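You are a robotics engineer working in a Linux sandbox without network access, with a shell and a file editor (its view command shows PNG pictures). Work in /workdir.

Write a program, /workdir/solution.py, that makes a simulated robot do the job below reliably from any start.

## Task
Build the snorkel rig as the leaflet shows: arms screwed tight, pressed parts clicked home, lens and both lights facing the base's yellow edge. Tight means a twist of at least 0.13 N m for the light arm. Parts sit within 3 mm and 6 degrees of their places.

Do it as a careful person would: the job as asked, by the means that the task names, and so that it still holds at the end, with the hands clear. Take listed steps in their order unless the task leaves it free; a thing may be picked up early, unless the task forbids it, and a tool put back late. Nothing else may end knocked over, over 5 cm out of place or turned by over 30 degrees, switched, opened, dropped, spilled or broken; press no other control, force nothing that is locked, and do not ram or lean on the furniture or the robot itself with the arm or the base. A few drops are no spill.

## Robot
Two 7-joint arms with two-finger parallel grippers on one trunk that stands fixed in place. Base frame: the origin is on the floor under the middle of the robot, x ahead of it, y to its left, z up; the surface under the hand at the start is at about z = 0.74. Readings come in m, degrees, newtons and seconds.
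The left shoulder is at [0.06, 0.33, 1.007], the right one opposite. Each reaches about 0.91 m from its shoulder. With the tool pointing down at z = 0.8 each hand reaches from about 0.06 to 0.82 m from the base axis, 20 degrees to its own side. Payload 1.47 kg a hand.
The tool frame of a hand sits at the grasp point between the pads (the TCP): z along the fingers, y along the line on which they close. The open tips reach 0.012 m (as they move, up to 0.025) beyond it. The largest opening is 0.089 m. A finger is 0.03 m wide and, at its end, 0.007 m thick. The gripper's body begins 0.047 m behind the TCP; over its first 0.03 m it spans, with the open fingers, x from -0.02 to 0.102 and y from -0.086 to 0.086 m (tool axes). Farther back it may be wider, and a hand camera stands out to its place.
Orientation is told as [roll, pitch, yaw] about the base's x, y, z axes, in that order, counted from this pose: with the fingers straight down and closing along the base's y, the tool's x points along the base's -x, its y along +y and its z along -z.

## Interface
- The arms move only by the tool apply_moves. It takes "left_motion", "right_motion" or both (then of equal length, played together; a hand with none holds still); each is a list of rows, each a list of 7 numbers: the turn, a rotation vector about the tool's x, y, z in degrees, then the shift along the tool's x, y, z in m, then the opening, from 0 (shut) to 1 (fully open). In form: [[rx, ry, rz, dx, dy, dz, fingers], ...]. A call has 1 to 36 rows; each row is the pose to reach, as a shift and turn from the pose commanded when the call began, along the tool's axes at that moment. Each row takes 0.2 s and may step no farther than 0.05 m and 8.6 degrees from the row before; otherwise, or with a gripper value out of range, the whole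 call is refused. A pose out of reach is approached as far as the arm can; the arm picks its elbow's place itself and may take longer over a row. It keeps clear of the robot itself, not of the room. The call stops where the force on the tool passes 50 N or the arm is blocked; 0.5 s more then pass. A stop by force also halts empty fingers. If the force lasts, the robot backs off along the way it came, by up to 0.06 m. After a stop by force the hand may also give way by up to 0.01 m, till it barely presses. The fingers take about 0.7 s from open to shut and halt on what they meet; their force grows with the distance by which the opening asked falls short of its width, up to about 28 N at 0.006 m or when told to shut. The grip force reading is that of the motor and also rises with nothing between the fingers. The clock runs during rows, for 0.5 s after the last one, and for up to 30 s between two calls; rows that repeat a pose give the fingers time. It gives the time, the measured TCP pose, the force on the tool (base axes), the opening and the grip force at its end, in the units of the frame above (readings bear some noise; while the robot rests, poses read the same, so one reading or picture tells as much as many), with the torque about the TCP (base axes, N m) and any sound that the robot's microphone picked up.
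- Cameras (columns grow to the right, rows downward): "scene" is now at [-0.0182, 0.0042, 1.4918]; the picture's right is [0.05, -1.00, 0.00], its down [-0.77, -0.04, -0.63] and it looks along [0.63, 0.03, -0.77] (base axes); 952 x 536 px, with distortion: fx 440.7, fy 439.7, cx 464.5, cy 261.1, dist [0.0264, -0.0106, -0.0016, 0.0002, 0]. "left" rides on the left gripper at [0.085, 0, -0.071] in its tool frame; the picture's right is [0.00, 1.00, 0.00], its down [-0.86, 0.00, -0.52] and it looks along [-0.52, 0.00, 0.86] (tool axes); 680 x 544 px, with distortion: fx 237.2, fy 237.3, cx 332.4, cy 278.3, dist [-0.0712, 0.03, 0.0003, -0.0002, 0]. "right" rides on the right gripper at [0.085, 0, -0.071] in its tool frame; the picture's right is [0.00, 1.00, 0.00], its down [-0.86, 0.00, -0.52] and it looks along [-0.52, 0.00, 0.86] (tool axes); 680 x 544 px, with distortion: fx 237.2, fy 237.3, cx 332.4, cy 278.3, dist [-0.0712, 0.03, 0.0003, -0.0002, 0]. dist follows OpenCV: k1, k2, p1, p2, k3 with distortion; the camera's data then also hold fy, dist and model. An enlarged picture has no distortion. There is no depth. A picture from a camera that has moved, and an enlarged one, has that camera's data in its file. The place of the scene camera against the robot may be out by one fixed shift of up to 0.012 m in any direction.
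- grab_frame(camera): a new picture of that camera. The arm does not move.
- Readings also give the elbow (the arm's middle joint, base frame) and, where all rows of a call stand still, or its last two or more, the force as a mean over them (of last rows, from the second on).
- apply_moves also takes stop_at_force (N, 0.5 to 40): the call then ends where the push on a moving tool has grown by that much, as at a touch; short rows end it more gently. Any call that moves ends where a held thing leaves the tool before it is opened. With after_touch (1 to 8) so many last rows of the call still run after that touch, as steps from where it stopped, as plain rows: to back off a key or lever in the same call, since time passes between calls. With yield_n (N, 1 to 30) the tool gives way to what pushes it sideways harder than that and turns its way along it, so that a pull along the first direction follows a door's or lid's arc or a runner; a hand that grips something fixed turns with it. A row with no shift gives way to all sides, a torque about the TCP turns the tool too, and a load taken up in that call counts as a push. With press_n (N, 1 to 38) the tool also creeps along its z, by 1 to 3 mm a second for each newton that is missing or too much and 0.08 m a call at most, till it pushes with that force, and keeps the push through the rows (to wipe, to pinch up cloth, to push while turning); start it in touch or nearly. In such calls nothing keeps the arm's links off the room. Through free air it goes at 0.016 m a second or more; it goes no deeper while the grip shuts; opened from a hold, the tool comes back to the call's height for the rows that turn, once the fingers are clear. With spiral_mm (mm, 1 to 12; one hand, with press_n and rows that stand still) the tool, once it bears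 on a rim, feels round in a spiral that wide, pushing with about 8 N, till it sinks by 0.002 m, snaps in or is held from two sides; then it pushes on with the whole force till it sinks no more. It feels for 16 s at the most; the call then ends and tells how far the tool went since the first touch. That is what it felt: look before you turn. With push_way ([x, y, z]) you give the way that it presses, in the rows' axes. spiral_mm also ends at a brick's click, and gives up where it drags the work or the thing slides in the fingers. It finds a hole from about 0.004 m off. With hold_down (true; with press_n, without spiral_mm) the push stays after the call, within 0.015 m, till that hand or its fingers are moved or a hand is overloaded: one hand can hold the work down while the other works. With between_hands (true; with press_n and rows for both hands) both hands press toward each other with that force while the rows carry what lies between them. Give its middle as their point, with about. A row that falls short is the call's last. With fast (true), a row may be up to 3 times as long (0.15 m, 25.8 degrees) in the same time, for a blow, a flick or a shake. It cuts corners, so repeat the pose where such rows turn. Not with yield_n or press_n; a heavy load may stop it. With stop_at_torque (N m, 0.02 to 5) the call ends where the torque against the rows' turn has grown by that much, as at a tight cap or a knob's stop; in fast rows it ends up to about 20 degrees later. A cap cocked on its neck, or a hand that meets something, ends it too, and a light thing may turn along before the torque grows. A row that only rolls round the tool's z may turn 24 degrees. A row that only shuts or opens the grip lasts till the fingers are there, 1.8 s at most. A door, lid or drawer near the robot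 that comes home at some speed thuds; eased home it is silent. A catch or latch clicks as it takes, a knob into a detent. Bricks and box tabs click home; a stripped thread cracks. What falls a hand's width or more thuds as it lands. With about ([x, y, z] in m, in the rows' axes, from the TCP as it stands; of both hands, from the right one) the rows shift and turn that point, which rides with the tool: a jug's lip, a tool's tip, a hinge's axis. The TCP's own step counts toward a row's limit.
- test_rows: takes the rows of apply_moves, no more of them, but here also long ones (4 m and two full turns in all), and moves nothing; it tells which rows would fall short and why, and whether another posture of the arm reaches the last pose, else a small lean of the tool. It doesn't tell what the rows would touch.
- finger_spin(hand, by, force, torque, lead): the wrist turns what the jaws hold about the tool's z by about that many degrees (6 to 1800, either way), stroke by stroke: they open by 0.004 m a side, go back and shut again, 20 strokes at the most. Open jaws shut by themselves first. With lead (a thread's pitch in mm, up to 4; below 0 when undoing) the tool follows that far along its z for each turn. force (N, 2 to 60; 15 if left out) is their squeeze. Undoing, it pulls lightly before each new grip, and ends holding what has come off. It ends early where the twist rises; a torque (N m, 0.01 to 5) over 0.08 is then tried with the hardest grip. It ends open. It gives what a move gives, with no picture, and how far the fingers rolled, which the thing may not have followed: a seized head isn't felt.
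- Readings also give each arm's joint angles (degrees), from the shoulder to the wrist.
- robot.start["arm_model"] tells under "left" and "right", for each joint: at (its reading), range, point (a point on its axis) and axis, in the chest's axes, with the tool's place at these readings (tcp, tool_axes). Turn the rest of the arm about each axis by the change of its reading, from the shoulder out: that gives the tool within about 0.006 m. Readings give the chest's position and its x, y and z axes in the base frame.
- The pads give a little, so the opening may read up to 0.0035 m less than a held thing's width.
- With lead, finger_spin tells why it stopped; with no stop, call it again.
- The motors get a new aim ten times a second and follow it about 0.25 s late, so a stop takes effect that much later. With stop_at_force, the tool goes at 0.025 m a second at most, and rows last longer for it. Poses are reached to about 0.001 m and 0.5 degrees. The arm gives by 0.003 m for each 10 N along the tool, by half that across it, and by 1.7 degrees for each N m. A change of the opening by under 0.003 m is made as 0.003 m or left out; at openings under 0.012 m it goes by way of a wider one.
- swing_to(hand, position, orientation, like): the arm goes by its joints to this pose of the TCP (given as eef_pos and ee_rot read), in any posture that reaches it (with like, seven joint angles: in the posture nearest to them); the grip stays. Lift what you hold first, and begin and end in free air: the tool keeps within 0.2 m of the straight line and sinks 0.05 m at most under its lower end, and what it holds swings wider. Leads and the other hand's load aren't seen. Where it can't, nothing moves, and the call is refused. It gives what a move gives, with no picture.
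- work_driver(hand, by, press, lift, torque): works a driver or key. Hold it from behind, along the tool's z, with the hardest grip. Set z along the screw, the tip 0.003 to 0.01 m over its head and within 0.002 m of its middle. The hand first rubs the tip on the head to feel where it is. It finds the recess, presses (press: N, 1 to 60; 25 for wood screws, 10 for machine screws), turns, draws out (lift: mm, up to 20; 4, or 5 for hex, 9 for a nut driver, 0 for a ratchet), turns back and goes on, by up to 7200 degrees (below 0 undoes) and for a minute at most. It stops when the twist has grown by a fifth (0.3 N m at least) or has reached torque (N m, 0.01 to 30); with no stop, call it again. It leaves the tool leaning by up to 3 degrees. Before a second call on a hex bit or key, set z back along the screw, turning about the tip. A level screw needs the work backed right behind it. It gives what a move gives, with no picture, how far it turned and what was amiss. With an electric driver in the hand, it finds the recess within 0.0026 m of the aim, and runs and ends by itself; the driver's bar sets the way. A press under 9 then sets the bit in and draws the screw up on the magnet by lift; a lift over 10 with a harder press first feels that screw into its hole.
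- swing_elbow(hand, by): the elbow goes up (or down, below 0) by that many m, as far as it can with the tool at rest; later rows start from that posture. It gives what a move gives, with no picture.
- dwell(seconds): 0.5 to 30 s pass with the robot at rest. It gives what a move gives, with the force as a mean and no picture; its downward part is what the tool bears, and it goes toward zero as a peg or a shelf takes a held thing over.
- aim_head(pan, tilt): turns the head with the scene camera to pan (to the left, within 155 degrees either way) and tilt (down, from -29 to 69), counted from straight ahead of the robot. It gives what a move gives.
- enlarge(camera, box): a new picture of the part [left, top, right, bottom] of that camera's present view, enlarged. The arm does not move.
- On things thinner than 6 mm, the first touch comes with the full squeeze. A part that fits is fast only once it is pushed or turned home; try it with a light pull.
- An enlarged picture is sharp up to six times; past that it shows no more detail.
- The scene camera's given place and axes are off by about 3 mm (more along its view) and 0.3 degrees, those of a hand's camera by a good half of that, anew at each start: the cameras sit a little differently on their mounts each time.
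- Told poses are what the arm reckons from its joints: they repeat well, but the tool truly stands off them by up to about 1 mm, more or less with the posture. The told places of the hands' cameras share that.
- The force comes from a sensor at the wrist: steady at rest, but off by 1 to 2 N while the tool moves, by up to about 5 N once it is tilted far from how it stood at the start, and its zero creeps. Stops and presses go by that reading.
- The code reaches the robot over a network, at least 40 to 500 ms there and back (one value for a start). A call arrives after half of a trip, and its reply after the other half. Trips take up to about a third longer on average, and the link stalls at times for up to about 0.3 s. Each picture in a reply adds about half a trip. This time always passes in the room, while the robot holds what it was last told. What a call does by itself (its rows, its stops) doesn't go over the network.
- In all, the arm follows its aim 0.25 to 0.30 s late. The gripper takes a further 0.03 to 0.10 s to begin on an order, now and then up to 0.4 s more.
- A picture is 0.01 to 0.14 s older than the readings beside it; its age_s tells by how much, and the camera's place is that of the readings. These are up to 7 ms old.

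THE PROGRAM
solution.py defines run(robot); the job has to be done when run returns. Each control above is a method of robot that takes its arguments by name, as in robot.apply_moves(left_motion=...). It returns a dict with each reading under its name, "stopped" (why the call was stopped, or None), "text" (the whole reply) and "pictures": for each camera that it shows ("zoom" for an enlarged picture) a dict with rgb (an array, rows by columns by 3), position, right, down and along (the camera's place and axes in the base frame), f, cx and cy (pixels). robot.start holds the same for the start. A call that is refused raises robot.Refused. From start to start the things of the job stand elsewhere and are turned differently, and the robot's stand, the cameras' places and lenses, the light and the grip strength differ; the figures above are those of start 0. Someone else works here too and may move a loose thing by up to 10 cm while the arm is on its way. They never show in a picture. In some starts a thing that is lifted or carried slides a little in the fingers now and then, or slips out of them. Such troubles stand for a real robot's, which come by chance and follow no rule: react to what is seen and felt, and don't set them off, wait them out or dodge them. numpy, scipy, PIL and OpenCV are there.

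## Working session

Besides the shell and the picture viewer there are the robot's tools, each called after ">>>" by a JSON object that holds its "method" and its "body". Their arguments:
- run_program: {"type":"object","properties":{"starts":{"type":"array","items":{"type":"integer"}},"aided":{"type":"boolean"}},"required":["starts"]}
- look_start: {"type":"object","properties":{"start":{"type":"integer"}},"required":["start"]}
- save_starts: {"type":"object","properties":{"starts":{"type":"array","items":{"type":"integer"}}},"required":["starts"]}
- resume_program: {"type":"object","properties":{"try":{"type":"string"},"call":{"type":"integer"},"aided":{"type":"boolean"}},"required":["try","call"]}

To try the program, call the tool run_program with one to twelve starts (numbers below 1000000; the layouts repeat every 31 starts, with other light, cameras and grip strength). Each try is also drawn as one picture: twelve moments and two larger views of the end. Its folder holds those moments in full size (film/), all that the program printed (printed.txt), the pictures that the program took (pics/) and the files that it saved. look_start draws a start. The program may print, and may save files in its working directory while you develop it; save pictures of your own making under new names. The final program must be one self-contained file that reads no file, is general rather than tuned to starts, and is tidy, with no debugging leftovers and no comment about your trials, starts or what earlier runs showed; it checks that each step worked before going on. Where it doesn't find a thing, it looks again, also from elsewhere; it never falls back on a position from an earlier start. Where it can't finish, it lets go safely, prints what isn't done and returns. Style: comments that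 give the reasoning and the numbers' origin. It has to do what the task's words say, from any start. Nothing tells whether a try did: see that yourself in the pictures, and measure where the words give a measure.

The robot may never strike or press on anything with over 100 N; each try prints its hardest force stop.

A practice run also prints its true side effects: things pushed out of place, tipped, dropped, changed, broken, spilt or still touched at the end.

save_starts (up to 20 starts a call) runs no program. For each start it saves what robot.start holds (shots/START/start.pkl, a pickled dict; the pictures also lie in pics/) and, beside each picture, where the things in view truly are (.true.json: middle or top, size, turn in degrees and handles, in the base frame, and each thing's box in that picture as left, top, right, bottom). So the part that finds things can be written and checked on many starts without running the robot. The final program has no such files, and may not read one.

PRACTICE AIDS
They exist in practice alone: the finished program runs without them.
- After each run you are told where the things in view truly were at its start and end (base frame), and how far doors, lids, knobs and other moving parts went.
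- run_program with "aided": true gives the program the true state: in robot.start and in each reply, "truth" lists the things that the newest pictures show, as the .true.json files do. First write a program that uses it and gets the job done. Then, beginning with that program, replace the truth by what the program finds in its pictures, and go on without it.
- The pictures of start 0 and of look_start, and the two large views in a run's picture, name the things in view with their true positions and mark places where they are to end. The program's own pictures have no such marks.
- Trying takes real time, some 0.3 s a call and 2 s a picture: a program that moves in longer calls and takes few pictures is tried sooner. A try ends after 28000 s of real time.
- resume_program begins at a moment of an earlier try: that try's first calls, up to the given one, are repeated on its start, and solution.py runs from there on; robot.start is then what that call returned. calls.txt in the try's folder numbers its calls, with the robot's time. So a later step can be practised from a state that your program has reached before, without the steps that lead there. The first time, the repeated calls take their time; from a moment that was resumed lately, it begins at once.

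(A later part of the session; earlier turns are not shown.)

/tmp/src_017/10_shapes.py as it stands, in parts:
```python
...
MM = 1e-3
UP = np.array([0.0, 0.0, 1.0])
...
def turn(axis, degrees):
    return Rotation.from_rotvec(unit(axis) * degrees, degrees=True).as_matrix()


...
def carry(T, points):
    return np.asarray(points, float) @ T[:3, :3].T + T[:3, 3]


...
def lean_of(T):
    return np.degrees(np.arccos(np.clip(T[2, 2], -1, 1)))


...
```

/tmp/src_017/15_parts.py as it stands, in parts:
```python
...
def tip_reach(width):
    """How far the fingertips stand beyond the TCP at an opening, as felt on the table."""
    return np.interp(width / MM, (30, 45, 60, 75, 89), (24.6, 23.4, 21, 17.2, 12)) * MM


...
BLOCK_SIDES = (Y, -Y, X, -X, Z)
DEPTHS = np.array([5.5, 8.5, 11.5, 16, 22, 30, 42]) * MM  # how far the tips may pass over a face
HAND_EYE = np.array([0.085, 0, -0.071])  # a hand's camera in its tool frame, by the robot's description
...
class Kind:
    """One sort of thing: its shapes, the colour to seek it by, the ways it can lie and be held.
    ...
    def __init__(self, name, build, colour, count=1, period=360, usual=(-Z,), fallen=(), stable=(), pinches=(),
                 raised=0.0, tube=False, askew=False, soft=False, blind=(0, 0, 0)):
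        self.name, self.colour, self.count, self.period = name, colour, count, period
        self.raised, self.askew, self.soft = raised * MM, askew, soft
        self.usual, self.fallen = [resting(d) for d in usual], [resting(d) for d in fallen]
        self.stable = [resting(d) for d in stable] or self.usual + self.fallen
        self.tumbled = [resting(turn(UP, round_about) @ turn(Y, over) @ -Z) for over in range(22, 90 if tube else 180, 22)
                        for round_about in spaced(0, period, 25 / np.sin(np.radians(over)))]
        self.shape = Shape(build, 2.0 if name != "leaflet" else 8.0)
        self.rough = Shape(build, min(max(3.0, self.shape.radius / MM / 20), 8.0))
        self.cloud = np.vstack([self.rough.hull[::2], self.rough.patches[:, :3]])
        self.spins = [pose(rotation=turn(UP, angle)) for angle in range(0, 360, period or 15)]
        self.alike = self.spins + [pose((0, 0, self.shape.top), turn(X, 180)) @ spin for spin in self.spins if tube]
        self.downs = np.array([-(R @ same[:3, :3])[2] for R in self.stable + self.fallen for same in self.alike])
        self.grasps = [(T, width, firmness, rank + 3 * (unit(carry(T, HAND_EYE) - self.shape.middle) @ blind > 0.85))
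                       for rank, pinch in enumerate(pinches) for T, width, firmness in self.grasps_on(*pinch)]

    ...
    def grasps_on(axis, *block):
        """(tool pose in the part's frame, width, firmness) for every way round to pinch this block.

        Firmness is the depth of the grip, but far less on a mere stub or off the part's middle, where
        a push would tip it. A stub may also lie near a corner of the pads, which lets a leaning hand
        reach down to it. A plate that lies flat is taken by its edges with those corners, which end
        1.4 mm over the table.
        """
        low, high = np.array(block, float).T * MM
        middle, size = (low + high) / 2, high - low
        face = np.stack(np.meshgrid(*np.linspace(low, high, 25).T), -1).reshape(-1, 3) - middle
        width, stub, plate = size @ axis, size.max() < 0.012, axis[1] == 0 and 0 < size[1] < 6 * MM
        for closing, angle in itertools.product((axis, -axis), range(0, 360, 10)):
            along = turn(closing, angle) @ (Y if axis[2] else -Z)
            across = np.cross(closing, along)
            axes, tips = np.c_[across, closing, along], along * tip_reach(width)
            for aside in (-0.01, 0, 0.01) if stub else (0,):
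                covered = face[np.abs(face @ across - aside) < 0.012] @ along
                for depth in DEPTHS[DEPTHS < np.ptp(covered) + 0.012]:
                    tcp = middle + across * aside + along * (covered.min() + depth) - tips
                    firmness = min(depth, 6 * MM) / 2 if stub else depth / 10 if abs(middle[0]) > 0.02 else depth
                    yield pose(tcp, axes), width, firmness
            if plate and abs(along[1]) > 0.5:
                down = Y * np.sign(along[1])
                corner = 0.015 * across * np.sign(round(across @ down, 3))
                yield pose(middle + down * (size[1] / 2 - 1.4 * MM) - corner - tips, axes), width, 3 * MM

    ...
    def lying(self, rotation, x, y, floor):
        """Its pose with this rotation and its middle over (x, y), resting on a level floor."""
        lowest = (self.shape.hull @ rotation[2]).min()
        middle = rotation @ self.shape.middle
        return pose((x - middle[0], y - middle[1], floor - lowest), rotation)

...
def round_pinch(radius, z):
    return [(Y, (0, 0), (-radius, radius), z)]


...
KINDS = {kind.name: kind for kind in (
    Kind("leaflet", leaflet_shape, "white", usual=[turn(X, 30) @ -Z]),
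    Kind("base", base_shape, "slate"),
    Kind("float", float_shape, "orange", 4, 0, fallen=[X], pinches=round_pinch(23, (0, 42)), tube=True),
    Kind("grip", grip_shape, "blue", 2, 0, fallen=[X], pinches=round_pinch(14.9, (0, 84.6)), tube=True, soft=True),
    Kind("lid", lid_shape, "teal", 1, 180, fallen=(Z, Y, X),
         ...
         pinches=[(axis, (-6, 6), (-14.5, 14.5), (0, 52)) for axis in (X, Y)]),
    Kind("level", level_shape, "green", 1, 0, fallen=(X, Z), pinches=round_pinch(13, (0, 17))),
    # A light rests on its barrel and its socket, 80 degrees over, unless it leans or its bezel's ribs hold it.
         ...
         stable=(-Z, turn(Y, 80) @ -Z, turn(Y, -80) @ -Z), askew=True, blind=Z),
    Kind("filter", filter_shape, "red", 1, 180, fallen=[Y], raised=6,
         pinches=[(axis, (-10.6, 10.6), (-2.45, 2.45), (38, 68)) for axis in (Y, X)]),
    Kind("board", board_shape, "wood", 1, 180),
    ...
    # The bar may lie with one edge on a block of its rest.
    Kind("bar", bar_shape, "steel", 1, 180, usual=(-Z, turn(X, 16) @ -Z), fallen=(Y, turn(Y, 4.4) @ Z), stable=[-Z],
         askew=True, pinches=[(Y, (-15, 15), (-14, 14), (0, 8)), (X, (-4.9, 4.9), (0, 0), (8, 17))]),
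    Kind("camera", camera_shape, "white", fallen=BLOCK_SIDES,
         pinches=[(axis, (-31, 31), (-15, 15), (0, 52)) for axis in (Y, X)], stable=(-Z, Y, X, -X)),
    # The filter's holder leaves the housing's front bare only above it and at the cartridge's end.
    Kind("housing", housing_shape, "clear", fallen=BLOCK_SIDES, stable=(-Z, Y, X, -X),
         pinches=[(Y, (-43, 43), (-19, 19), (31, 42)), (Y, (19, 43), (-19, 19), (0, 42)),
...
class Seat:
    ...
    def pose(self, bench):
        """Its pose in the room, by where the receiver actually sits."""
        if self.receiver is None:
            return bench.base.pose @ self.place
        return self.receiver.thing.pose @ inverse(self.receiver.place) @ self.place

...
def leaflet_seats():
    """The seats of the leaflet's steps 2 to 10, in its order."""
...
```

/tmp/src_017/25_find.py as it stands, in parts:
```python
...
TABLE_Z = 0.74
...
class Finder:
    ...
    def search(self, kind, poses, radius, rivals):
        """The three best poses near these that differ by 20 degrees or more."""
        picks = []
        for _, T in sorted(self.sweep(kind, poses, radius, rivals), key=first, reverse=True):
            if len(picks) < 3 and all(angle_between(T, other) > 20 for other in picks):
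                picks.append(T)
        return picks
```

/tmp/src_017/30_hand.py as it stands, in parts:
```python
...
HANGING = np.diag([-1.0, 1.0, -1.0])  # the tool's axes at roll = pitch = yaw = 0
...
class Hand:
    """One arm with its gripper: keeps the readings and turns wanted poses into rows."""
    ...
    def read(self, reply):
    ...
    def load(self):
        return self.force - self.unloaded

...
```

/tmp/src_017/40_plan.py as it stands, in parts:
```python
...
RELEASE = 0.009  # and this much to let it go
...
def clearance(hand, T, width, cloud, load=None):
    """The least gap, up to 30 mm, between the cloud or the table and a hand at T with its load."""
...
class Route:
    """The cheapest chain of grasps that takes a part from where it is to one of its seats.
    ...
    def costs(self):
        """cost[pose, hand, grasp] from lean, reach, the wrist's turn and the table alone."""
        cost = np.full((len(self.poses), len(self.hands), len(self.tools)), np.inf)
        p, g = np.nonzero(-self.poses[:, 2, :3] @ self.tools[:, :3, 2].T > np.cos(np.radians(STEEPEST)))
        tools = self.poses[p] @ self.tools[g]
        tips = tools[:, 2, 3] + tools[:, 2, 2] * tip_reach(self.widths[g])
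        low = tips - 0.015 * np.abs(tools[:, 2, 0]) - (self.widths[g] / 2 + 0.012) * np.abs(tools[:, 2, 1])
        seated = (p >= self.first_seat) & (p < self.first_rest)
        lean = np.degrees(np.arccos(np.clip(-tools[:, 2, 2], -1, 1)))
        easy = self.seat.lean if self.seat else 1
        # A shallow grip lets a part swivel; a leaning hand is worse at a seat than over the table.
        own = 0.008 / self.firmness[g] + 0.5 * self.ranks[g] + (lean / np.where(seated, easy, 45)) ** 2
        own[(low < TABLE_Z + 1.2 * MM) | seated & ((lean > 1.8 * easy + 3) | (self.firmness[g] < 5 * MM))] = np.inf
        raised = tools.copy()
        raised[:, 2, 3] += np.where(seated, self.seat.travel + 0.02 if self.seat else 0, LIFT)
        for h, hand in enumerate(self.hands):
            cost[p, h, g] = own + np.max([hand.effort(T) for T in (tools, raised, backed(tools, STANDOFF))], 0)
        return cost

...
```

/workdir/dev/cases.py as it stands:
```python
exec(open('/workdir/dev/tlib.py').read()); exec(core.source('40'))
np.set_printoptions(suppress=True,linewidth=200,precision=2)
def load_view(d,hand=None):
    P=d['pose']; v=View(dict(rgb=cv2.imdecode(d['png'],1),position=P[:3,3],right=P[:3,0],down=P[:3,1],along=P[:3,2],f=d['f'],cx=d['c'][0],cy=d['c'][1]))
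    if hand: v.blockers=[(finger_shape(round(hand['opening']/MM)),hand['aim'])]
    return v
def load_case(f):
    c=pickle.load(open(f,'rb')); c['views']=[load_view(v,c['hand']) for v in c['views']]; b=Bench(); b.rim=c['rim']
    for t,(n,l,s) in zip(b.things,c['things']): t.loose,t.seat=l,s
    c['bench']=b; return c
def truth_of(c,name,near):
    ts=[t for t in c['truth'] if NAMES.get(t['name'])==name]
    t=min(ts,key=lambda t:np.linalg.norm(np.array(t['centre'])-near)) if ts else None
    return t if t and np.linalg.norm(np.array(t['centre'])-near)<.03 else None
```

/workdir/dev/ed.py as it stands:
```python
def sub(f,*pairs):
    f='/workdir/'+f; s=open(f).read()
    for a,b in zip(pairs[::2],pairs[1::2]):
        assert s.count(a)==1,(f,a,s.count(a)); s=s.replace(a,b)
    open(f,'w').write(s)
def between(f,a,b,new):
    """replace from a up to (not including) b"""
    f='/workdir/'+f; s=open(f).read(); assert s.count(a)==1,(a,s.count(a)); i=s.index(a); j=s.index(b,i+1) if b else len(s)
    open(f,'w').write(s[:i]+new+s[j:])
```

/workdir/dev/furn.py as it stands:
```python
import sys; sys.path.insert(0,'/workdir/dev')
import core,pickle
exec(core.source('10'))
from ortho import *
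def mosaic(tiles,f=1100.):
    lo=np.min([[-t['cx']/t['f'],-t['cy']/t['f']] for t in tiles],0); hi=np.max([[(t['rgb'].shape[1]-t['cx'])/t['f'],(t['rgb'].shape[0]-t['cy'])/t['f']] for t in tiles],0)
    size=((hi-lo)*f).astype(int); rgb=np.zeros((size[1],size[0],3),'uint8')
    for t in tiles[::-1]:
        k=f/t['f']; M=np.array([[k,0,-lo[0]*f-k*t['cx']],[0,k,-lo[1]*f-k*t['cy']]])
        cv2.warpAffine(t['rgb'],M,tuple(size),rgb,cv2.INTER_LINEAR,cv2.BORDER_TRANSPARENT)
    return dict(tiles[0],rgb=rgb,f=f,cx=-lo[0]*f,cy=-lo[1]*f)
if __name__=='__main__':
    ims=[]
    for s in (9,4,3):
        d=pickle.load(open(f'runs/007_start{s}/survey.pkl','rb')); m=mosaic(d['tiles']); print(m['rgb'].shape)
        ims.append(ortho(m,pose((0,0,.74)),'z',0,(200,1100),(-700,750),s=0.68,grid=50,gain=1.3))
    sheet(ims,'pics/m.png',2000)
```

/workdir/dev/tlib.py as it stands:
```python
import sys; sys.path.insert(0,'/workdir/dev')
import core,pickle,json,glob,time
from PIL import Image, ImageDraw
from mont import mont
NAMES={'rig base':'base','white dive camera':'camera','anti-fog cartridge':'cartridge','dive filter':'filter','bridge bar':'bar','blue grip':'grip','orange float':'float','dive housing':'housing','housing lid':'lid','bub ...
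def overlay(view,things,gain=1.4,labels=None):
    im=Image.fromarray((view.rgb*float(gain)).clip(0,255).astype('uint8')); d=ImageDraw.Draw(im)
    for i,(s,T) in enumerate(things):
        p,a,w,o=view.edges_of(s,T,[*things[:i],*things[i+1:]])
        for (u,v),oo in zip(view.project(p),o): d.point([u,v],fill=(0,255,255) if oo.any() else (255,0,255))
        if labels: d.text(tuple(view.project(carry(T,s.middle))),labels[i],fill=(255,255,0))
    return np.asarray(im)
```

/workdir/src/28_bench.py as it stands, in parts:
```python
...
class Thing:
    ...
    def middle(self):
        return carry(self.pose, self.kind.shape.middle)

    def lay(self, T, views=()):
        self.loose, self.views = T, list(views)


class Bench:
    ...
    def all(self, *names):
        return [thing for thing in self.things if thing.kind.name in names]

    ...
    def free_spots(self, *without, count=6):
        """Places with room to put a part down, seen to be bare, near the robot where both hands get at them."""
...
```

```bash
cd /workdir && cat dev/t_plan.py dev/t_mock.py | cut -c1-260; cat dev/t_pin.py | cut -c1-260
```

```text
exec(open('/workdir/dev/tlib.py').read()); exec(core.source('40'))
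from furn import mosaic
import os
class Fake:
    def __init__(s,d): s.start=d
def load(f_):
    d=pickle.load(open(f_,'rb')); c=f_+'.bench'; b=Bench()
    if not os.path.exists(c):
        v=View(mosaic(d['tiles']) if 'tiles' in d else d['pic']); f=Finder(v,table_colour(v),np.array([.6,0,.74])); b.find_table(f); b.update(f)
        pickle.dump((b.rim,[t.loose for t in b.things]),open(c,'wb'))
    b.rim,L=pickle.load(open(c,'rb'))
    for t,l in zip(b.things,L): t.loose=l
    return b
if __name__=='__main__':
  print({k:len(v.grasps) for k,v in KINDS.items()})
  for f_ in sys.argv[1:]:
    b=load(f_); r=Fake(pickle.load(open('shots/0/start.pkl','rb'))); hands=[Hand(r,'left'),Hand(r,'right')]; print(f_, len(b.cloud()))
    for step in leaflet_steps():
        for seat in step:
            th=min((t for t in b.all(seat.kind.name) if t.seat is None),key=lambda t:distance(t.pose,seat.pose(b)))
            t0=time.time(); R=Route(b,hands,th,seat)
            txt=' '.join(f"{hands[h].name[0]}{lean_of(R.poses[p]@R.tools[g]@pose(rotation=HANGING)):.0f}({R.cost[p,h,g]:.1f})"+(f'd{1e3*([0]+[x[2] for x in th.kind.grasps])[g+1]:.0f}w{R.widths[g]*1e3:.0f}' if i%2==0 else ' |') for i,(p,h,g) in enumerate(R.link
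            print(f'  {seat.kind.name:9s} {time.time()-t0:4.1f}s n={R.checked.sum():4d}',txt)
            th.loose=None; th.seat=seat.place; seat.thing=th
# kinematic mock: no real vision; runs the Builder on a surveyed bench to catch planning and Python bugs
exec(open('/workdir/dev/cases.py').read().replace("source('40')","source('99')"))
from furn import mosaic
import os
def load(f_):
    if 'cases' in f_: return load_case(f_)['bench']
    d=pickle.load(open(f_,'rb')); c=f_+'.bench2'; b=Bench()
    if not os.path.exists(c):
        v=View(mosaic(d['tiles']) if 'tiles' in d else d['pic']); f=Finder(v,table_colour(v),np.array([.6,0,.74])); b.find_table(f); b.seek(f,[t for t in b.things if t.pose is None],FROM_AFAR)
        pickle.dump((b.rim,[t.loose for t in b.things]),open(c,'wb'))
    b.rim,L=pickle.load(open(c,'rb'))
    for t,l in zip(b.things,L): t.loose=l
    return b
class Mock:
    class Refused(Exception): pass
    def __init__(s):
        s.start=pickle.load(open('shots/0/start.pkl','rb')); s.r=dict(s.start); s.t=0; s.aim={}
        for h in('left','right'): s.aim[h]=pose(s.r[h+'_eef_pos'],HANGING)
    def rep(s,**k):
        for h,T in s.aim.items():
            s.r[h+'_eef_pos']=T[:3,3]; s.r[h+'_ee_rot']=Rotation.from_matrix(T[:3,:3]@HANGING).as_euler('xyz',degrees=True)
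        s.r['stopped']=None; s.r['text']='twist'; return dict(s.r,heard='snap',**k)
    def test_rows(s,**k):
        assert all(len(v)<=36 for v in k.values()); return dict(text='every row is in reach')
    def apply_moves(s,**k):
        for h in('left','right'):
            rows=k.get(h+'_motion')
            if rows:
                A=s.aim[h]; prev=A; assert len(rows)<=36
                for r in rows:
                    T=A@pose(r[3:6],Rotation.from_rotvec(r[:3],degrees=True).as_matrix())
                    assert distance(T,prev)<=.05 and angle_between(T,prev)<=8.6,(distance(T,prev),angle_between(T,prev)); prev=T; s.t+=.2
                s.aim[h]=T; s.r[h+'_opening']=max(r[6]*.089,s.width if r[6]==0 else 0); s.t+=.8
                hd=B.hands[h=='right']; j=list(s.r[h+'_joint angles']); j[6]=hd.side*hd.roll(T); s.r[h+'_joint angles']=j
        return s.rep()
    def swing_to(s,hand,position,orientation,like=None):
        s.aim[hand]=pose(position,Rotation.from_euler('xyz',orientation,degrees=True).as_matrix()@HANGING); s.r[hand+'_joint angles']=like; return s.rep()
    def finger_spin(s,hand,**k): s.aim[hand]=shifted(s.aim[hand],-.003*UP); return s.rep(stopped='torque')
    def aim_head(s,**k): return s.rep()
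    def dwell(s,**k): return s.rep()
    def grab_frame(s,camera): return s.start
    def enlarge(s,camera,box):
        p=s.start['pictures'][camera]; assert 0<=box[0]<box[2]<=p['rgb'].shape[1] and 0<=box[1]<box[3]<=p['rgb'].shape[0],box
        k=170/(box[2]-box[0]); s.t+=.5
        return dict(pictures=dict(zoom=dict(p,dist=None,rgb=np.full((136,170,3),100,np.uint8),f=p['f']*k,fy=p['f']*k,cx=(p['cx']-box[0])*k,cy=(p['cy']-box[1])*k)))
_ri=Route.__init__; _ch=Route.chain
def ch(s,*a): s.links=_ch(s,*a); return s.links
def ri(s,*a,**k):
    t=time.time(); _ri(s,*a,**k); 
    if s.found: R.width=s.width
    txt=' '.join(f"{s.hands[h].name[0]}{lean_of(s.poses[p]@s.tools[g]@pose(rotation=HANGING)):.0f}({s.cost[p,h,g]:.1f})d{1e3*s.firmness[g]:.0f}w{s.widths[g]*1e3:.0f}" for p,h,g in s.links) if s.found else 'NONE'
    if V and (len(a)<5 or not s.found) or not s.found or len(a)<5 and (a[3] is None or len(s.links)>2+2*(s.kind.name=='light') or time.time()-t>8): print('  route',s.kind.name,f'{time.time()-t:.1f}s',txt,flush=True)
Route.__init__=ri; Route.chain=ch
_tr=Builder.travel
def tr(s,h,goal,*a):
    r=_tr(s,h,goal,*a)
    if not r: print('  NOGO',h.name,goal[:3,3],h.held and h.held.kind.name)
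    return r
Builder.travel=tr
_ti=Trouble.__init__
Trouble.__init__=lambda s,*a:(print('  trouble',*a),_ti(s,*a))[1]
V='-v' in sys.argv
benches=[(a,load(a)) for a in sys.argv[1:] if a[0]!='-']
def fit(views,things,*a,**k): return things[0][1],0.8
def best_fit(views,things,*a,**k): return things[0][1],0.8
Finder.score=lambda *a:(0.9,1.0); Finder.search=lambda *a,**k:[]; Bench.find_table=lambda *a:None; Bench.seek=lambda *a:None; Bench.review=lambda *a:[]
if __name__=='__main__':
  for f_,b in benches:
    R=Mock(); B=Builder(R); B.bench=b; t0=time.time()
    B.build(); print(f_,'robot time',round(R.t),'cpu',round(time.time()-t0),'seated',sum(t.seat is not None for t in B.bench.things),flush=True)
exec(open('/workdir/dev/cases.py').read().replace("source('40')","source('28')"))
for run_ in sys.argv[1:]:
    prev=None
    for f_ in sorted(glob.glob(f'runs/{run_}/cases/*_in_*.pkl')):
        c=load_case(f_); b=c['bench']; t=b.things[c['index']]; v=c['views'][0]; n=int(f_.split('/')[-1][:3])
        second=prev and prev[0]==c['index'] and prev[1]==n-1
        t.lay(prev[2] if second else c['before'],prev[3] if second else [])
        t0=time.time(); r=b.pin_down(Finder(v,c['hand']['rgb'],t.middle,1.2*MM),t,.008 if second else .025); prev=(c['index'],n,t.pose,t.views)
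        tr=truth_of(c,t.kind.name,t.middle); h=carry(t.pose,t.kind.shape.hull); m=(h.min(0)+h.max(0))/2 if t.kind.name=='light' else t.middle
        d=offset_from(t.pose,t.kind.nearest_alike(c['T'],t.pose),t.middle)
        if r<.7 or np.linalg.norm(d[3:])>1e-3 or np.linalg.norm(d[:3])>.03 or time.time()-t0>4:
            print(f_[5:],f'{time.time()-t0:.1f}s r{r:.2f} n{len(t.views)} vs old',(d[3:]*1e3).round(1),np.degrees(d[:3]).round(),'err',tr and (((m-tr['centre'])*1e3).round(1),tr['tilt'],round(lean_of(t.pose))),flush=True)
```

```bash
cd /workdir && cat > /tmp/e.py <<'EOF'
exec(open('/workdir/dev/ed.py').read())
sub('src/15_parts.py','''        a push would tip it. A stub may also lie near a corner of the pads, which lets a leaning hand
        reach down to it.''','''        a push would tip it. A low part may also lie near a corner of the pads, which lets a leaning hand
        reach down to it.''',
'''            for aside in (-0.01, 0, 0.01) if stub else (0,):''','''            for aside in (-0.01, 0, 0.01) if (size * (1 - axis)).max() < 0.02 else (0,):''',
'''                    firmness = min(depth, 6 * MM) / 2 if stub else depth / 10 if abs(middle[0]) > 0.02 else depth
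                    yield pose(tcp, axes), width, firmness''','''                    firmness = min(depth, 6 * MM) / 2 if stub else depth / 10 if abs(middle[0]) > 0.02 else depth
                    yield pose(tcp, axes), width, min(firmness, 4 * MM) if aside else firmness''',
'''    Kind("filter", filter_shape, "red", 1, 180, fallen=[Y], raised=6,''','''    Kind("filter", filter_shape, "red", 1, 180, fallen=(Y, turn(Y, -12) @ X), stable=(-Z, Y), raised=6,''')
sub('src/40_plan.py','''        own[(low < TABLE_Z + 1.2 * MM) | seated''','''        # A part that lies off the table rests on something, be it known or not; the tips keep to half its height.
        floors = np.array([carry(T, self.kind.shape.hull)[:, 2].min() for T in self.poses[:self.first_seat]] + [TABLE_Z])
        floor = (TABLE_Z + np.maximum(floors[np.minimum(p, self.first_seat)], TABLE_Z)) / 2
        own[(low < floor + 1.2 * MM) | seated''')
EOF
python3 /tmp/e.py
cat > dev/t_route.py <<'EOF'
exec(open('/workdir/dev/cases.py').read())
class Fake:
    def __init__(s,d): s.start=d
r=Fake(pickle.load(open('shots/0/start.pkl','rb'))); hands=[Hand(r,'left'),Hand(r,'right')]
_ch=Route.chain
def ch(s,*a): s.links=_ch(s,*a); return s.links
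Route.chain=ch
b=load_case(f'runs/{sys.argv[1]}/cases/001_survey.pkl')['bench']; done=set(); rng=np.random.default_rng(int(sys.argv[2])); only=sys.argv[3:]
for seat in leaflet_seats():
    th=[t for t in b.all(seat.kind.name) if t.seat is None][0]; k=th.kind; th.loose=None
    if k.name not in done and (not only or k.name in only):
        done.add(k.name); spots=b.free_spots(count=12)
        for R0 in k.usual[:3]+k.fallen:
            out=[]
            for spot in (spots[0],spots[-1]):
                th.lay(k.lying(turn(UP,rng.uniform(0,360))@R0,*spot)); t0=time.time(); R=Route(b,hands,th,seat)
                out.append(f'{time.time()-t0:4.1f}s '+(' '.join(f"{hands[h].name[0]}{lean_of(R.poses[p]@R.tools[g]@pose(rotation=HANGING)):.0f}"+(f'd{1e3*R.firmness[g]:.0f}w{R.widths[g]*1e3:.0f}' if i%2==0 else '|') for i,(p,h,g) in enumerate(R.links)) if R.found else 'NONE'))
            print(f'{k.name:9s}',(-R0[2]).round(1),' ;; '.join(out),flush=True)
    th.loose=None; th.seat=seat.place; seat.thing=th
EOF
python3 dev/t_route.py 017_start3 1
```

```text
housing   [-0. -0. -1.]  0.5s l10d8w38 l10| ;;  0.4s r10d8w38 r10|
housing   [ 0.  1. -0.] 12.4s l50d42w42 l40| l40d16w38 l50| l10d8w38 l10| ;; 13.2s r40d30w42 r50| r40d12w38 r50| l10d8w38 l10|
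housing   [-0. -1. -0.] 10.6s l40d30w42 l50| l40d16w38 l50| l10d8w38 l10| ;;  6.1s r40d42w42 r50| r40d16w38 r50| r10d8w38 r10|
housing   [ 1. -0. -0.]  0.9s r40d12w38 r50| l10d8w38 l10| ;; 10.8s l0d12w38 l0| l40d12w38 l50| l10d8w38 l10|
housing   [-1. -0. -0.]  1.0s l40d16w38 l50| l10d8w38 l10| ;;  1.1s r40d16w38 r50| r10d8w38 r10|
housing   [ 0. -0.  1.]  6.2s l40d1w38 l50| r40d16w38 r50| r10d8w38 r10| ;;  1.8s NONE
cartridge [-0. -0. -1.]  3.5s l0d12w29 l0| ;;  4.2s l0d12w29 l0|
cartridge [ 1. -0. -0.] 20.7s l0d6w29 l0| l50d12w29 l40| l0d12w29 l0| ;;  4.0s r50d12w29 r40| l0d12w29 l0|
cartridge [ 0.  1. -0.]  4.1s l50d22w12 l40| l0d12w29 l0| ;;  8.1s l0d16w12 l0| l50d22w12 l40| l0d12w29 l0|
camera    [-0. -0. -1.]  0.4s l0d12w30 l0| ;;  0.4s l0d12w30 l0|
camera    [ 0.  1. -0.]  0.8s l40d16w62 l50| l0d12w30 l0| ;;  0.8s r50d22w62 r40| l0d12w30 l0|
camera    [-0. -1. -0.]  5.1s l40d6w62 l50| l0d12w30 l0| ;;  1.4s NONE
camera    [ 1. -0. -0.]  0.6s r40d42w30 r50| l0d12w30 l0| ;;  1.6s l0d42w30 l0| l50d42w30 l40| l0d12w30 l0|
camera    [-1. -0. -0.]  0.5s l40d42w30 l50| l0d12w30 l0| ;;  1.8s r10d42w30 r10| r50d42w30 r40| l0d12w30 l0|
camera    [ 0. -0.  1.]  0.9s r50d42w30 r40| r50d42w30 r40| l0d12w30 l0| ;;  0.9s r40d42w30 r50| l40d42w30 l50| l0d12w30 l0|
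lid       [-0. -0. -1.]  0.2s l0d16w45 l0| ;;  0.2s r0d16w45 r0|
lid       [ 0. -0.  1.]  6.5s r50d22w45 r40| l40d22w45 l50| l0d16w45 l0| ;;  3.5s l40d22w45 l50| l40d22w45 l50| l0d16w45 l0|
lid       [ 0.  1. -0.]  3.6s r40d42w25 r50| l40d22w45 l50| l0d16w45 l0| ;;  1.5s l40d42w25 l50| l40d22w45 l50| l0d16w45 l0|
lid       [ 1. -0. -0.]  0.6s l40d22w45 l50| l0d16w45 l0| ;;  1.4s l40d22w45 l50| l0d16w45 l0|
filter    [-0. -0. -1.]  1.2s l0d8w5 l0| ;;  1.5s r0d8w5 r0|
filter    [ 0.  1. -0.]  1.8s r50d3w21 r40| l0d8w5 l0| ;;  2.1s l40d3w21 l50| l0d8w5 l0|
filter    [ 1.  -0.   0.2]  1.6s r52d12w5 r50| l0d8w5 l0| ;;  1.6s l52d12w5 l50| l0d8w5 l0|
grip      [-0. -0. -1.]  0.1s l0d42w30 l0| ;;  0.1s l10d42w30 l10|
grip      [ 1. -0. -0.]  0.4s r50d12w30 r40| l0d42w30 l0| ;;  0.4s l50d12w30 l40| l0d42w30 l0|
bar       [-0. -0. -1.]  0.3s l0d6w28 l0| ;;  0.3s r0d6w28 r0|
bar       [ 0.   0.3 -1. ]  7.0s r16d3w10 r0| l0d6w28 l0| ;;  5.9s r16d3w10 r0| l0d6w28 l0|
bar       [ 0.  1. -0.]  0.1s NONE ;;  0.0s NONE
bar       [ 0.1 -0.   1. ]  0.0s NONE ;;  0.0s NONE
arm       [-0. -0. -1.]  0.1s l0d42w16 l0| ;;  0.1s l0d42w16 l0|
arm       [ 1.  -0.   0.1]  0.2s r53d6w16 r40| l0d42w16 l0| ;;  0.3s l53d6w16 l40| l0d42w16 l0|
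float     [-0. -0. -1.]  2.3s l0d8w46 l0| ;;  2.0s l0d8w46 l0|
float     [ 1. -0. -0.]  5.9s r50d12w46 r40| l0d8w46 l0| ;;  2.5s l40d12w46 l50| l0d8w46 l0|
level     [-0. -0. -1.]  2.4s r0d12w26 r0| ;;  0.6s l0d12w26 l0|
level     [ 1. -0. -0.]  0.2s NONE ;;  0.2s NONE
level     [ 0. -0.  1.]  0.2s NONE ;;  0.2s NONE
light     [-1.  -0.  -0.2]  0.2s r40d16w62 r40| ;;  0.2s l30d16w62 l50|
light     [ 1.  -0.  -0.2]  0.2s r40d16w62 r40| l10d30w62 l10| ;;  0.4s l40d16w62 l40| l10d30w62 l10|
light     [-0.8 -0.  -0.6]  0.4s r25d30w62 r30| ;;  0.3s l25d30w62 l30| l10d30w62 l10|
light     [-0. -0. -1.]  0.2s l10d30w62 l10| ;;  0.2s l0d22w62 l0|
light     [ 0.  1. -0.]  0.8s r40d22w32 r50| l0d22w62 l0| ;;  0.2s l40d22w32 l50|
light     [-0. -1. -0.]  0.2s r50d30w32 r40| ;;  0.3s l40d16w32 l50|
```

```bash
cd /workdir && cat > /tmp/a.py <<'EOF'
exec(open('/workdir/dev/cases.py').read())
k=KINDS['level']; print(len(k.grasps))
for name,R in (('up',k.usual[0]),('side',k.fallen[0]),('down',k.fallen[1])):
    T0=k.lying(R,0,0,0); best={}
    for same in k.alike:
      for i,(G,w,f,r) in enumerate(k.grasps):
        T=T0@same@G; lean=np.degrees(np.arccos(np.clip(-T[2,2],-1,1)))
        low=T[2,3]+T[2,2]*tip_reach(w)-.015*abs(T[2,0])-(w/2+.012)*abs(T[2,1])
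        if lean<56 and low>.0012 and abs(T[2,1])<.05 and T[2,0]>=0: best.setdefault(round(np.degrees(np.arccos(G[2,2]))),set()).add(i)
    print(name,{a:len(v) for a,v in sorted(best.items())}); globals()[name]=set().union(*best.values())
print(up&side,side&down)
print(k.fallen[0], k.lying(k.fallen[0],0,0,0))
EOF
python3 /tmp/a.py
```

```text
912
up {130: 4, 140: 6, 150: 8, 160: 10, 170: 16, 180: 18}
side {40: 8, 50: 8, 60: 10, 70: 12, 80: 12, 90: 18, 100: 12, 110: 12, 120: 10, 130: 8, 140: 8}
down {0: 18, 10: 16, 20: 10, 30: 8, 40: 4, 50: 4}
set() set()
[[ 0.  0.  1.]
 [ 0.  1.  0.]
 [-1.  0.  0.]] [[ 0.    0.    1.   -0.01]
 [ 0.    1.    0.    0.  ]
 [-1.    0.    0.    0.01]
 [ 0.    0.    0.    1.  ]]
```

```bash
cd /workdir && cat > /tmp/e.py <<'EOF'
exec(open('/workdir/dev/ed.py').read())
f='src/15_parts.py'
between(f,'        Firmness is the depth of the grip, but far less','            if plate and abs(along[1]) > 0.5:','''        Firmness is the depth of the grip, but far less on a mere stub or off the part's middle, where
        a push would tip it. A stub may also lie near a corner of the pads, which lets a leaning hand
        reach down to it. A low part is turned over by a shallow grip, 2 mm off its middle, that keeps
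        both corners off the table. A plate that lies flat is taken by its edges with those corners,
        which end 1.4 mm over the table.
        """
        low, high = np.array(block, float).T * MM
        middle, size = (low + high) / 2, high - low
        face = np.stack(np.meshgrid(*np.linspace(low, high, 25).T), -1).reshape(-1, 3) - middle
        width, stub, plate = size @ axis, size.max() < 0.012, axis[1] == 0 and 0 < size[1] < 6 * MM
        grips = [*itertools.product((-0.01, 0, 0.01) if stub else (0,), DEPTHS)]
        grips += [(aside * MM, 4.3 * MM) for aside in (-2, 2) if (size * (1 - axis)).max() < 0.02]
        for closing, angle in itertools.product((axis, -axis), range(0, 360, 10)):
            along = turn(closing, angle) @ (Y if axis[2] else -Z)
            across = np.cross(closing, along)
            axes, tips = np.c_[across, closing, along], along * tip_reach(width)
            for aside, depth in grips:
                covered = face[np.abs(face @ across - aside) < 0.012] @ along
                if depth < np.ptp(covered) + 0.012:
                    tcp = middle + across * aside + along * (covered.min() + depth) - tips
                    firmness = min(depth, 6 * MM) / 2 if stub else depth / 10 if abs(middle[0]) > 0.02 else depth
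                    yield pose(tcp, axes), width, firmness
''')
sub(f,'''for over in range(22, 90 if tube else 180, 22)
                        for round_about''','''for over in range(22, 180 if fallen and not tube else 90, 22)
                        for round_about''',
'''usual=(-Z, turn(X, 16) @ -Z), fallen=(Y, turn(Y, 4.4) @ Z), stable=[-Z],
         askew=True, pinches=''','''usual=(-Z, turn(X, 16) @ -Z), stable=[-Z], askew=True,
         pinches=''',
''' for axis in (Y, X)], stable=(-Z, Y, X, -X)),''',''' for axis in (Y, X)]),''',
'''fallen=BLOCK_SIDES, stable=(-Z, Y, X, -X),''','''fallen=BLOCK_SIDES,''')
EOF
python3 /tmp/e.py; cat dev/ed.py; sed -n '/def grasps_on/,/def nearest_alike/p' src/15_parts.py | tail -22; python3 dev/t_route.py 017_start3 1 housing camera level bar
```

```text
def sub(f,*pairs):
    f='/workdir/'+f; s=open(f).read()
    for a,b in zip(pairs[::2],pairs[1::2]):
        assert s.count(a)==1,(f,a,s.count(a)); s=s.replace(a,b)
    open(f,'w').write(s)
def between(f,a,b,new):
    """replace from a up to (not including) b"""
    f='/workdir/'+f; s=open(f).read(); assert s.count(a)==1,(a,s.count(a)); i=s.index(a); j=s.index(b,i+1) if b else len(s)
    open(f,'w').write(s[:i]+new+s[j:])
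        low, high = np.array(block, float).T * MM
        middle, size = (low + high) / 2, high - low
        face = np.stack(np.meshgrid(*np.linspace(low, high, 25).T), -1).reshape(-1, 3) - middle
        width, stub, plate = size @ axis, size.max() < 0.012, axis[1] == 0 and 0 < size[1] < 6 * MM
        grips = [*itertools.product((-0.01, 0, 0.01) if stub else (0,), DEPTHS)]
        grips += [(aside * MM, 4.3 * MM) for aside in (-2, 2) if (size * (1 - axis)).max() < 0.02]
        for closing, angle in itertools.product((axis, -axis), range(0, 360, 10)):
            along = turn(closing, angle) @ (Y if axis[2] else -Z)
            across = np.cross(closing, along)
            axes, tips = np.c_[across, closing, along], along * tip_reach(width)
            for aside, depth in grips:
                covered = face[np.abs(face @ across - aside) < 0.012] @ along
                if depth < np.ptp(covered) + 0.012:
                    tcp = middle + across * aside + along * (covered.min() + depth) - tips
                    firmness = min(depth, 6 * MM) / 2 if stub else depth / 10 if abs(middle[0]) > 0.02 else depth
                    yield pose(tcp, axes), width, firmness
            if plate and abs(along[1]) > 0.5:
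                down = Y * np.sign(along[1])
                corner = 0.015 * across * np.sign(round(across @ down, 3))
                yield pose(middle + down * (size[1] / 2 - 1.4 * MM) - corner - tips, axes), width, 3 * MM

    def nearest_alike(self, T, other):
housing   [-0. -0. -1.]  0.7s l10d8w38 l10| ;;  0.5s r10d8w38 r10|
housing   [ 0.  1. -0.] 14.7s l50d42w42 l40| l40d16w38 l50| l10d8w38 l10| ;; 13.1s r40d30w42 r50| r40d12w38 r50| l10d8w38 l10|
housing   [-0. -1. -0.] 11.1s l40d30w42 l50| l40d16w38 l50| l10d8w38 l10| ;;  6.6s r40d42w42 r50| r40d16w38 r50| r10d8w38 r10|
housing   [ 1. -0. -0.]  1.0s r40d12w38 r50| l10d8w38 l10| ;; 12.0s l0d12w38 l0| l40d12w38 l50| l10d8w38 l10|
housing   [-1. -0. -0.]  1.1s l40d16w38 l50| l10d8w38 l10| ;;  1.2s r40d16w38 r50| r10d8w38 r10|
housing   [ 0. -0.  1.] 42.0s l40d1w38 l50| r40d16w38 r50| r10d8w38 r10| ;; 40.4s l0d3w38 l0| r40d3w38 r50| r40d16w38 r50| r10d8w38 r10|
camera    [-0. -0. -1.]  0.5s l0d12w30 l0| ;;  0.5s l0d12w30 l0|
camera    [ 0.  1. -0.]  0.9s r50d22w62 r40| l0d12w30 l0| ;;  2.5s r10d22w62 r10| r50d22w62 r40| l0d12w30 l0|
camera    [-0. -1. -0.]  0.8s r40d16w62 r50| l0d12w30 l0| ;;  3.5s r10d22w62 r10| l50d22w62 l40| l0d12w30 l0|
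camera    [ 1. -0. -0.]  0.7s l50d42w30 l40| l0d12w30 l0| ;;  1.3s l40d16w30 l50| r0d12w30 r0|
camera    [-1. -0. -0.]  3.1s l40d12w30 l50| l0d12w30 l0| ;;  1.9s r10d42w30 r10| r50d42w30 r40| l0d12w30 l0|
camera    [ 0. -0.  1.]  0.9s r40d42w30 r50| l40d42w30 l50| l0d12w30 l0| ;;  1.0s r40d42w30 r50| l40d42w30 l50| l0d12w30 l0|
bar       [-0. -0. -1.]  0.2s l0d6w28 l0| ;;  0.2s r0d6w28 r0|
bar       [ 0.   0.3 -1. ]  6.7s r16d3w10 r0| l0d6w28 l0| ;;  5.7s r16d3w10 r0| l0d6w28 l0|
level     [-0. -0. -1.]  1.8s r0d12w26 r0| ;;  0.4s l0d12w26 l0|
level     [ 1. -0. -0.] 10.0s NONE ;; 13.3s NONE
level     [ 0. -0.  1.] 17.9s NONE ;; 18.4s NONE
```

```bash
cd /workdir && cat > /tmp/a.py <<'EOF'
import sys; sys.argv=['','017_start3','1','level']
src=open('/workdir/dev/t_route.py').read()
pre,post=src.split("b=load_case")
exec(pre)
import collections; C=collections.Counter()
_cr=Route.crowding
def cr(s,p,h,g):
    r=_cr(s,p,h,g); T=s.poses[p]@s.tools[g]; w=s.widths[g]
    own=clearance(s.hands[h],T,w+RELEASE,carry(s.poses[p],s.kind.cloud))
    C[('start' if p<s.first_seat else 'seat' if p<s.first_rest else 'rest',round(s.poses[p][2,2]),round(lean_of(T@pose(rotation=HANGING))),round(s.firmness[g]*1e3),round(own*1e3,1) if own<.002 else 'ok',bool(np.isfinite(r)))]+=1
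    return r
Route.crowding=cr
exec("b=load_case"+post.replace("k.usual[:3]+k.fallen","k.fallen[:1]").replace("(spots[0],spots[-1])","spots[:1]"))
for k,v in sorted(C.items(),key=str): print(k,v)
EOF
python3 /tmp/a.py
```

```text
level     [ 1. -0. -0.] 12.2s NONE
('rest', 0, 0, 12, np.float64(2.0), True) 36
('rest', 0, 0, 6, 'ok', True) 2
('rest', 0, 0, 8, 'ok', False) 2
('rest', 0, 0, 8, 'ok', True) 92
('rest', 0, 10, 8, 'ok', False) 10
('rest', 0, 10, 8, 'ok', True) 26
('rest', 0, 20, 8, 'ok', True) 14
('rest', 0, 30, 8, 'ok', True) 4
('rest', 0, 50, 4, np.float64(-23.2), False) 186
('rest', 1, 0, 12, 'ok', False) 32
('rest', 1, 0, 12, 'ok', True) 180
('rest', 1, 0, 8, 'ok', True) 2
('rest', 1, 10, 12, 'ok', False) 50
('rest', 1, 10, 12, 'ok', True) 82
('rest', 1, 40, 4, 'ok', False) 50
('rest', 1, 40, 4, 'ok', True) 140
('rest', 1, 40, 4, np.float64(-0.8), False) 400
('seat', 1, 0, 12, 'ok', False) 2
('seat', 1, 0, 12, 'ok', True) 4
('seat', 1, 0, 8, 'ok', False) 2
('seat', 1, 10, 12, 'ok', False) 12
('seat', 1, 10, 12, 'ok', True) 6
('start', 0, 0, 12, np.float64(2.0), False) 4
('start', 0, 0, 12, np.float64(2.0), True) 4
('start', 0, 0, 6, 'ok', True) 2
('start', 0, 0, 8, 'ok', True) 8
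('start', 0, 10, 8, 'ok', False) 4
('start', 0, 10, 8, 'ok', True) 12
('start', 0, 20, 8, 'ok', False) 4
('start', 0, 20, 8, 'ok', True) 10
('start', 0, 30, 8, 'ok', False) 2
('start', 0, 30, 8, 'ok', True) 2
('start', 0, 50, 4, np.float64(-23.2), False) 4
('start', 0, 50, 4, np.float64(1.7), True) 4
```

```bash
cd /workdir && cat > /tmp/e.py <<'EOF'
exec(open('/workdir/dev/ed.py').read())
f='src/15_parts.py'
sub(f,'''        reach down to it. A low part is turned over by a shallow grip, 2 mm off its middle, that keeps
        both corners off the table. A plate that lies flat is taken by its edges with those corners,
        which end 1.4 mm over the table.''','''        reach down to it. A low part needs finer steps, as the pads' corners stay off the table only
        where it is turned over between leans of 35 and 55 degrees. A plate that lies flat is taken by
        its edges with those corners, which end 1.4 mm over the table.''',
'''        grips = [*itertools.product((-0.01, 0, 0.01) if stub else (0,), DEPTHS)]
        grips += [(aside * MM, 4.3 * MM) for aside in (-2, 2) if (size * (1 - axis)).max() < 0.02]
        for closing, angle in itertools.product((axis, -axis), range(0, 360, 10)):''','''        step = 5 if not stub and (size * (1 - axis)).max() < 0.02 else 10
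        for closing, angle in itertools.product((axis, -axis), range(0, 360, step)):''',
'''            for aside, depth in grips:''','''            for aside, depth in itertools.product((-0.01, 0, 0.01) if stub else (0,), DEPTHS):''',
'DEPTHS = np.array([5.5,','DEPTHS = np.array([5.2,')
sub('src/40_plan.py','''        # A shallow grip lets''','''        # The hand's camera stands out so far that it is the first to meet the table on that side.
        low = np.minimum(low, tools[:, 2] @ (0.114, 0, -0.055, 1))
        # A shallow grip lets''')
EOF
python3 /tmp/e.py;  python3 dev/t_route.py 017_start3 1 housing level lid filter cartridge
```

```text
housing   [-0. -0. -1.]  0.6s l10d8w38 l10| ;;  0.5s r10d8w38 r10|
housing   [ 0.  1. -0.]  8.1s l50d42w42 l40| l40d16w38 l50| l10d8w38 l10| ;;  8.4s r40d30w42 r50| r40d12w38 r50| l10d8w38 l10|
housing   [-0. -1. -0.]  6.5s l40d30w42 l50| l40d16w38 l50| l10d8w38 l10| ;;  4.3s r40d42w42 r50| r40d16w38 r50| r10d8w38 r10|
housing   [ 1. -0. -0.]  1.0s r40d12w38 r50| l10d8w38 l10| ;;  8.1s l0d12w38 l0| l40d12w38 l50| l10d8w38 l10|
housing   [-1. -0. -0.]  1.0s l40d16w38 l50| l10d8w38 l10| ;;  1.1s r40d16w38 r50| r10d8w38 r10|
housing   [ 0. -0.  1.] 21.6s l40d1w38 l50| r40d16w38 r50| r10d8w38 r10| ;; 21.5s l0d3w38 l0| r40d3w38 r50| r40d16w38 r50| r10d8w38 r10|
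cartridge [-0. -0. -1.]  3.0s l0d12w29 l0| ;;  3.2s l0d12w29 l0|
cartridge [ 1. -0. -0.]  9.0s l0d8w29 l0| l50d12w29 l40| l0d12w29 l0| ;;  3.3s r50d12w29 r40| l0d12w29 l0|
cartridge [ 0.  1. -0.]  3.3s l50d22w12 l40| l0d12w29 l0| ;;  5.0s l0d16w12 l0| l50d22w12 l40| l0d12w29 l0|
lid       [-0. -0. -1.]  0.2s l0d16w45 l0| ;;  0.2s r0d16w45 r0|
lid       [ 0. -0.  1.]  2.8s r40d22w45 r50| r40d22w45 r50| l0d16w45 l0| ;;  1.5s l40d22w45 l50| l40d22w45 l50| l0d16w45 l0|
lid       [ 0.  1. -0.]  1.1s l40d42w25 l50| l40d22w45 l50| l0d16w45 l0| ;;  1.1s l40d42w25 l50| l40d22w45 l50| l0d16w45 l0|
lid       [ 1. -0. -0.]  0.6s r40d22w45 r50| l0d16w45 l0| ;;  1.4s r40d22w45 r50| l0d16w45 l0|
filter    [-0. -0. -1.]  1.1s l0d8w5 l0| ;;  1.3s r0d8w5 r0|
filter    [ 0.  1. -0.]  1.3s l50d3w21 l40| l0d8w5 l0| ;;  1.3s l50d3w21 l40| l0d8w5 l0|
filter    [ 1.  -0.   0.2]  1.3s r52d12w5 r50| l0d8w5 l0| ;;  1.3s l52d12w5 l50| l0d8w5 l0|
level     [-0. -0. -1.]  3.0s l5d8w26 l5| ;;  1.1s l0d12w26 l0|
level     [ 1. -0. -0.]  0.2s l55d5w26 l35| ;;  6.8s l0d8w26 l0| l55d5w26 l35|
level     [ 0. -0.  1.]  0.2s NONE ;;  0.2s NONE
```

```bash
cd /workdir && cat > /tmp/e.py <<'EOF'
exec(open('/workdir/dev/ed.py').read())
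f='src/15_parts.py'
sub(f,'''A low part needs finer steps, as the pads' corners stay off the table only
        where it is turned over between leans of 35 and 55 degrees. A plate''','''A low part can be turned over with the pads' corners off the table only
        between leans of 35 and 55 degrees, and no more than 4.8 mm deep. A plate''',
'''        step = 5 if not stub and (size * (1 - axis)).max() < 0.02 else 10
        for closing, angle in itertools.product((axis, -axis), range(0, 360, step)):''','''        turning = (35, 145, 215, 325) if not stub and (size * (1 - axis)).max() < 0.02 else ()
        for closing, angle in itertools.product((axis, -axis), (*range(0, 360, 10), *turning)):''',
'''(0,), DEPTHS):''','''(0,), DEPTHS if angle % 10 == 0 else [0.0048]):''',
'DEPTHS = np.array([5.2,','DEPTHS = np.array([5.5,','round_pinch(13, (0, 17))','round_pinch(13, (0, 16.5))')
EOF
python3 /tmp/e.py;  python3 dev/t_route.py 017_start3 1 level;  python3 dev/t_route.py 017_start9 2 level
```

```text
level     [-0. -0. -1.]  2.2s r0d12w26 r0| ;;  0.5s l0d12w26 l0|
level     [ 1. -0. -0.] 15.1s r0d8w26 r0| l55d5w26 l35| l0d12w26 l0| ;; 12.7s l0d8w26 l0| r55d5w26 r35| l0d12w26 l0|
level     [ 0. -0.  1.] 12.8s l35d5w26 l55| r55d5w26 r35| l0d12w26 l0| ;;  8.3s l35d5w26 l55| r55d5w26 r35| l0d12w26 l0|
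level     [-0. -0. -1.]  0.4s r0d12w26 r0| ;;  0.7s l10d8w26 l10|
level     [ 1. -0. -0.] 13.1s r0d8w26 r0| r55d5w26 r35| r0d12w26 r0| ;; 11.7s l0d8w26 l0| r55d5w26 r35| r0d12w26 r0|
level     [ 0. -0.  1.] 10.9s l35d5w26 l55| r55d5w26 r35| r0d12w26 r0| ;;  9.9s l35d5w26 l55| r55d5w26 r35| r0d12w26 r0|
```

```bash
cd /workdir && grep -H "SEEK far.*moved" runs/01[3-7]*/log.txt | sed 's/  */ /g; s/\/log.txt//; s/runs\///' | cut -c1-210; grep -H "inspect" runs/01[5-7]*/log.txt | python3 -c "
import sys,re
for l in sys.stdin:
    m=re.search(r' d\[([^\]]*)\]',l); v=[float(x) for x in m.group(1).split()]
    if (v[0]**2+v[1]**2)**.5>22: print(re.sub(' +',' ',l).replace('runs/','').replace('/log.txt','')[:150].strip())
"
```

```text
016_start0:[868s c427] SEEK far 0s level:0.91 [ 526.6 -332.1 740. ]y-0.0l0.0 moved16 err[-1.4 -2.1 0.3]t0/0 #100
016_start0:[885s c441] SEEK far 0s level:0.91 [ 526.6 -332.1 740. ]y-0.0l0.0 moved18 err[-1.4 -2.1 0.3]t0/0 #103
016_start0:[900s c455] SEEK far 0s level:0.91 [ 526.6 -332.1 740. ]y-0.0l0.0 moved18 err[-1.4 -2.1 0.3]t0/0 #106
016_start0:[914s c468] SEEK far 0s level:0.91 [ 526.6 -332.1 740. ]y-0.0l0.0 moved16 err[-1.4 -2.1 0.3]t0/0 #109
016_start0:[929s c481] SEEK far 0s level:0.91 [ 526.6 -332.1 740. ]y-0.0l0.0 moved23 err[-1.4 -2.1 0.3]t0/0 #112
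016_start0:[943s c494] SEEK far 0s level:0.91 [ 526.6 -332.1 740. ]y-0.0l0.0 moved17 err[-1.4 -2.1 0.3]t0/0 #115
016_start0:[957s c507] SEEK far 0s level:0.91 [ 526.6 -332.1 740. ]y-0.0l0.0 moved16 err[-1.4 -2.1 0.3]t0/0 #118
016_start34:[233s c146] SEEK far 0s cartridge:0.95 [ 400.9 -202. 747.5]y-59.5l91.7 moved14 err[-1.8 -3.3 0.7]t90/92 #32
017_start10:[965s c321] SEEK far 0s arm:0.67 [611.5 68.5 752. ]y0.0l0.1 moved137 #71
017_start10:[1131s c387] SEEK far 6s base:0.60 [446.2 64.4 740. ]y-84.3l0.1 moved88 err[ 1.1 -5.7 0. ]y180t0/0 #85
017_start11:[351s c152] SEEK far 0s grip:0.93 [388.4 395.8 740.1]y0.0l0.3 moved9 err[ 8.3 -5.4 0.4]t0/0 #36
017_start10:[977s c326] LOW inspect arm l [586.9 58.1 740. ]y150.0l0.0 d[-24.6 -10.5 -12. ]r[ 0.1 -0. 0. ] 0.19 n1 #72
017_start9:[51s c23] inspect housing r [ 424.9 -412.6 739.9]y-80.3l0.5 d[-60.7 -19. -0.1]r[ 0. 0.5 -2.4] 0.78 n1 err[ 1.7 0.3 -0. ]y-0t0/1 #3
```

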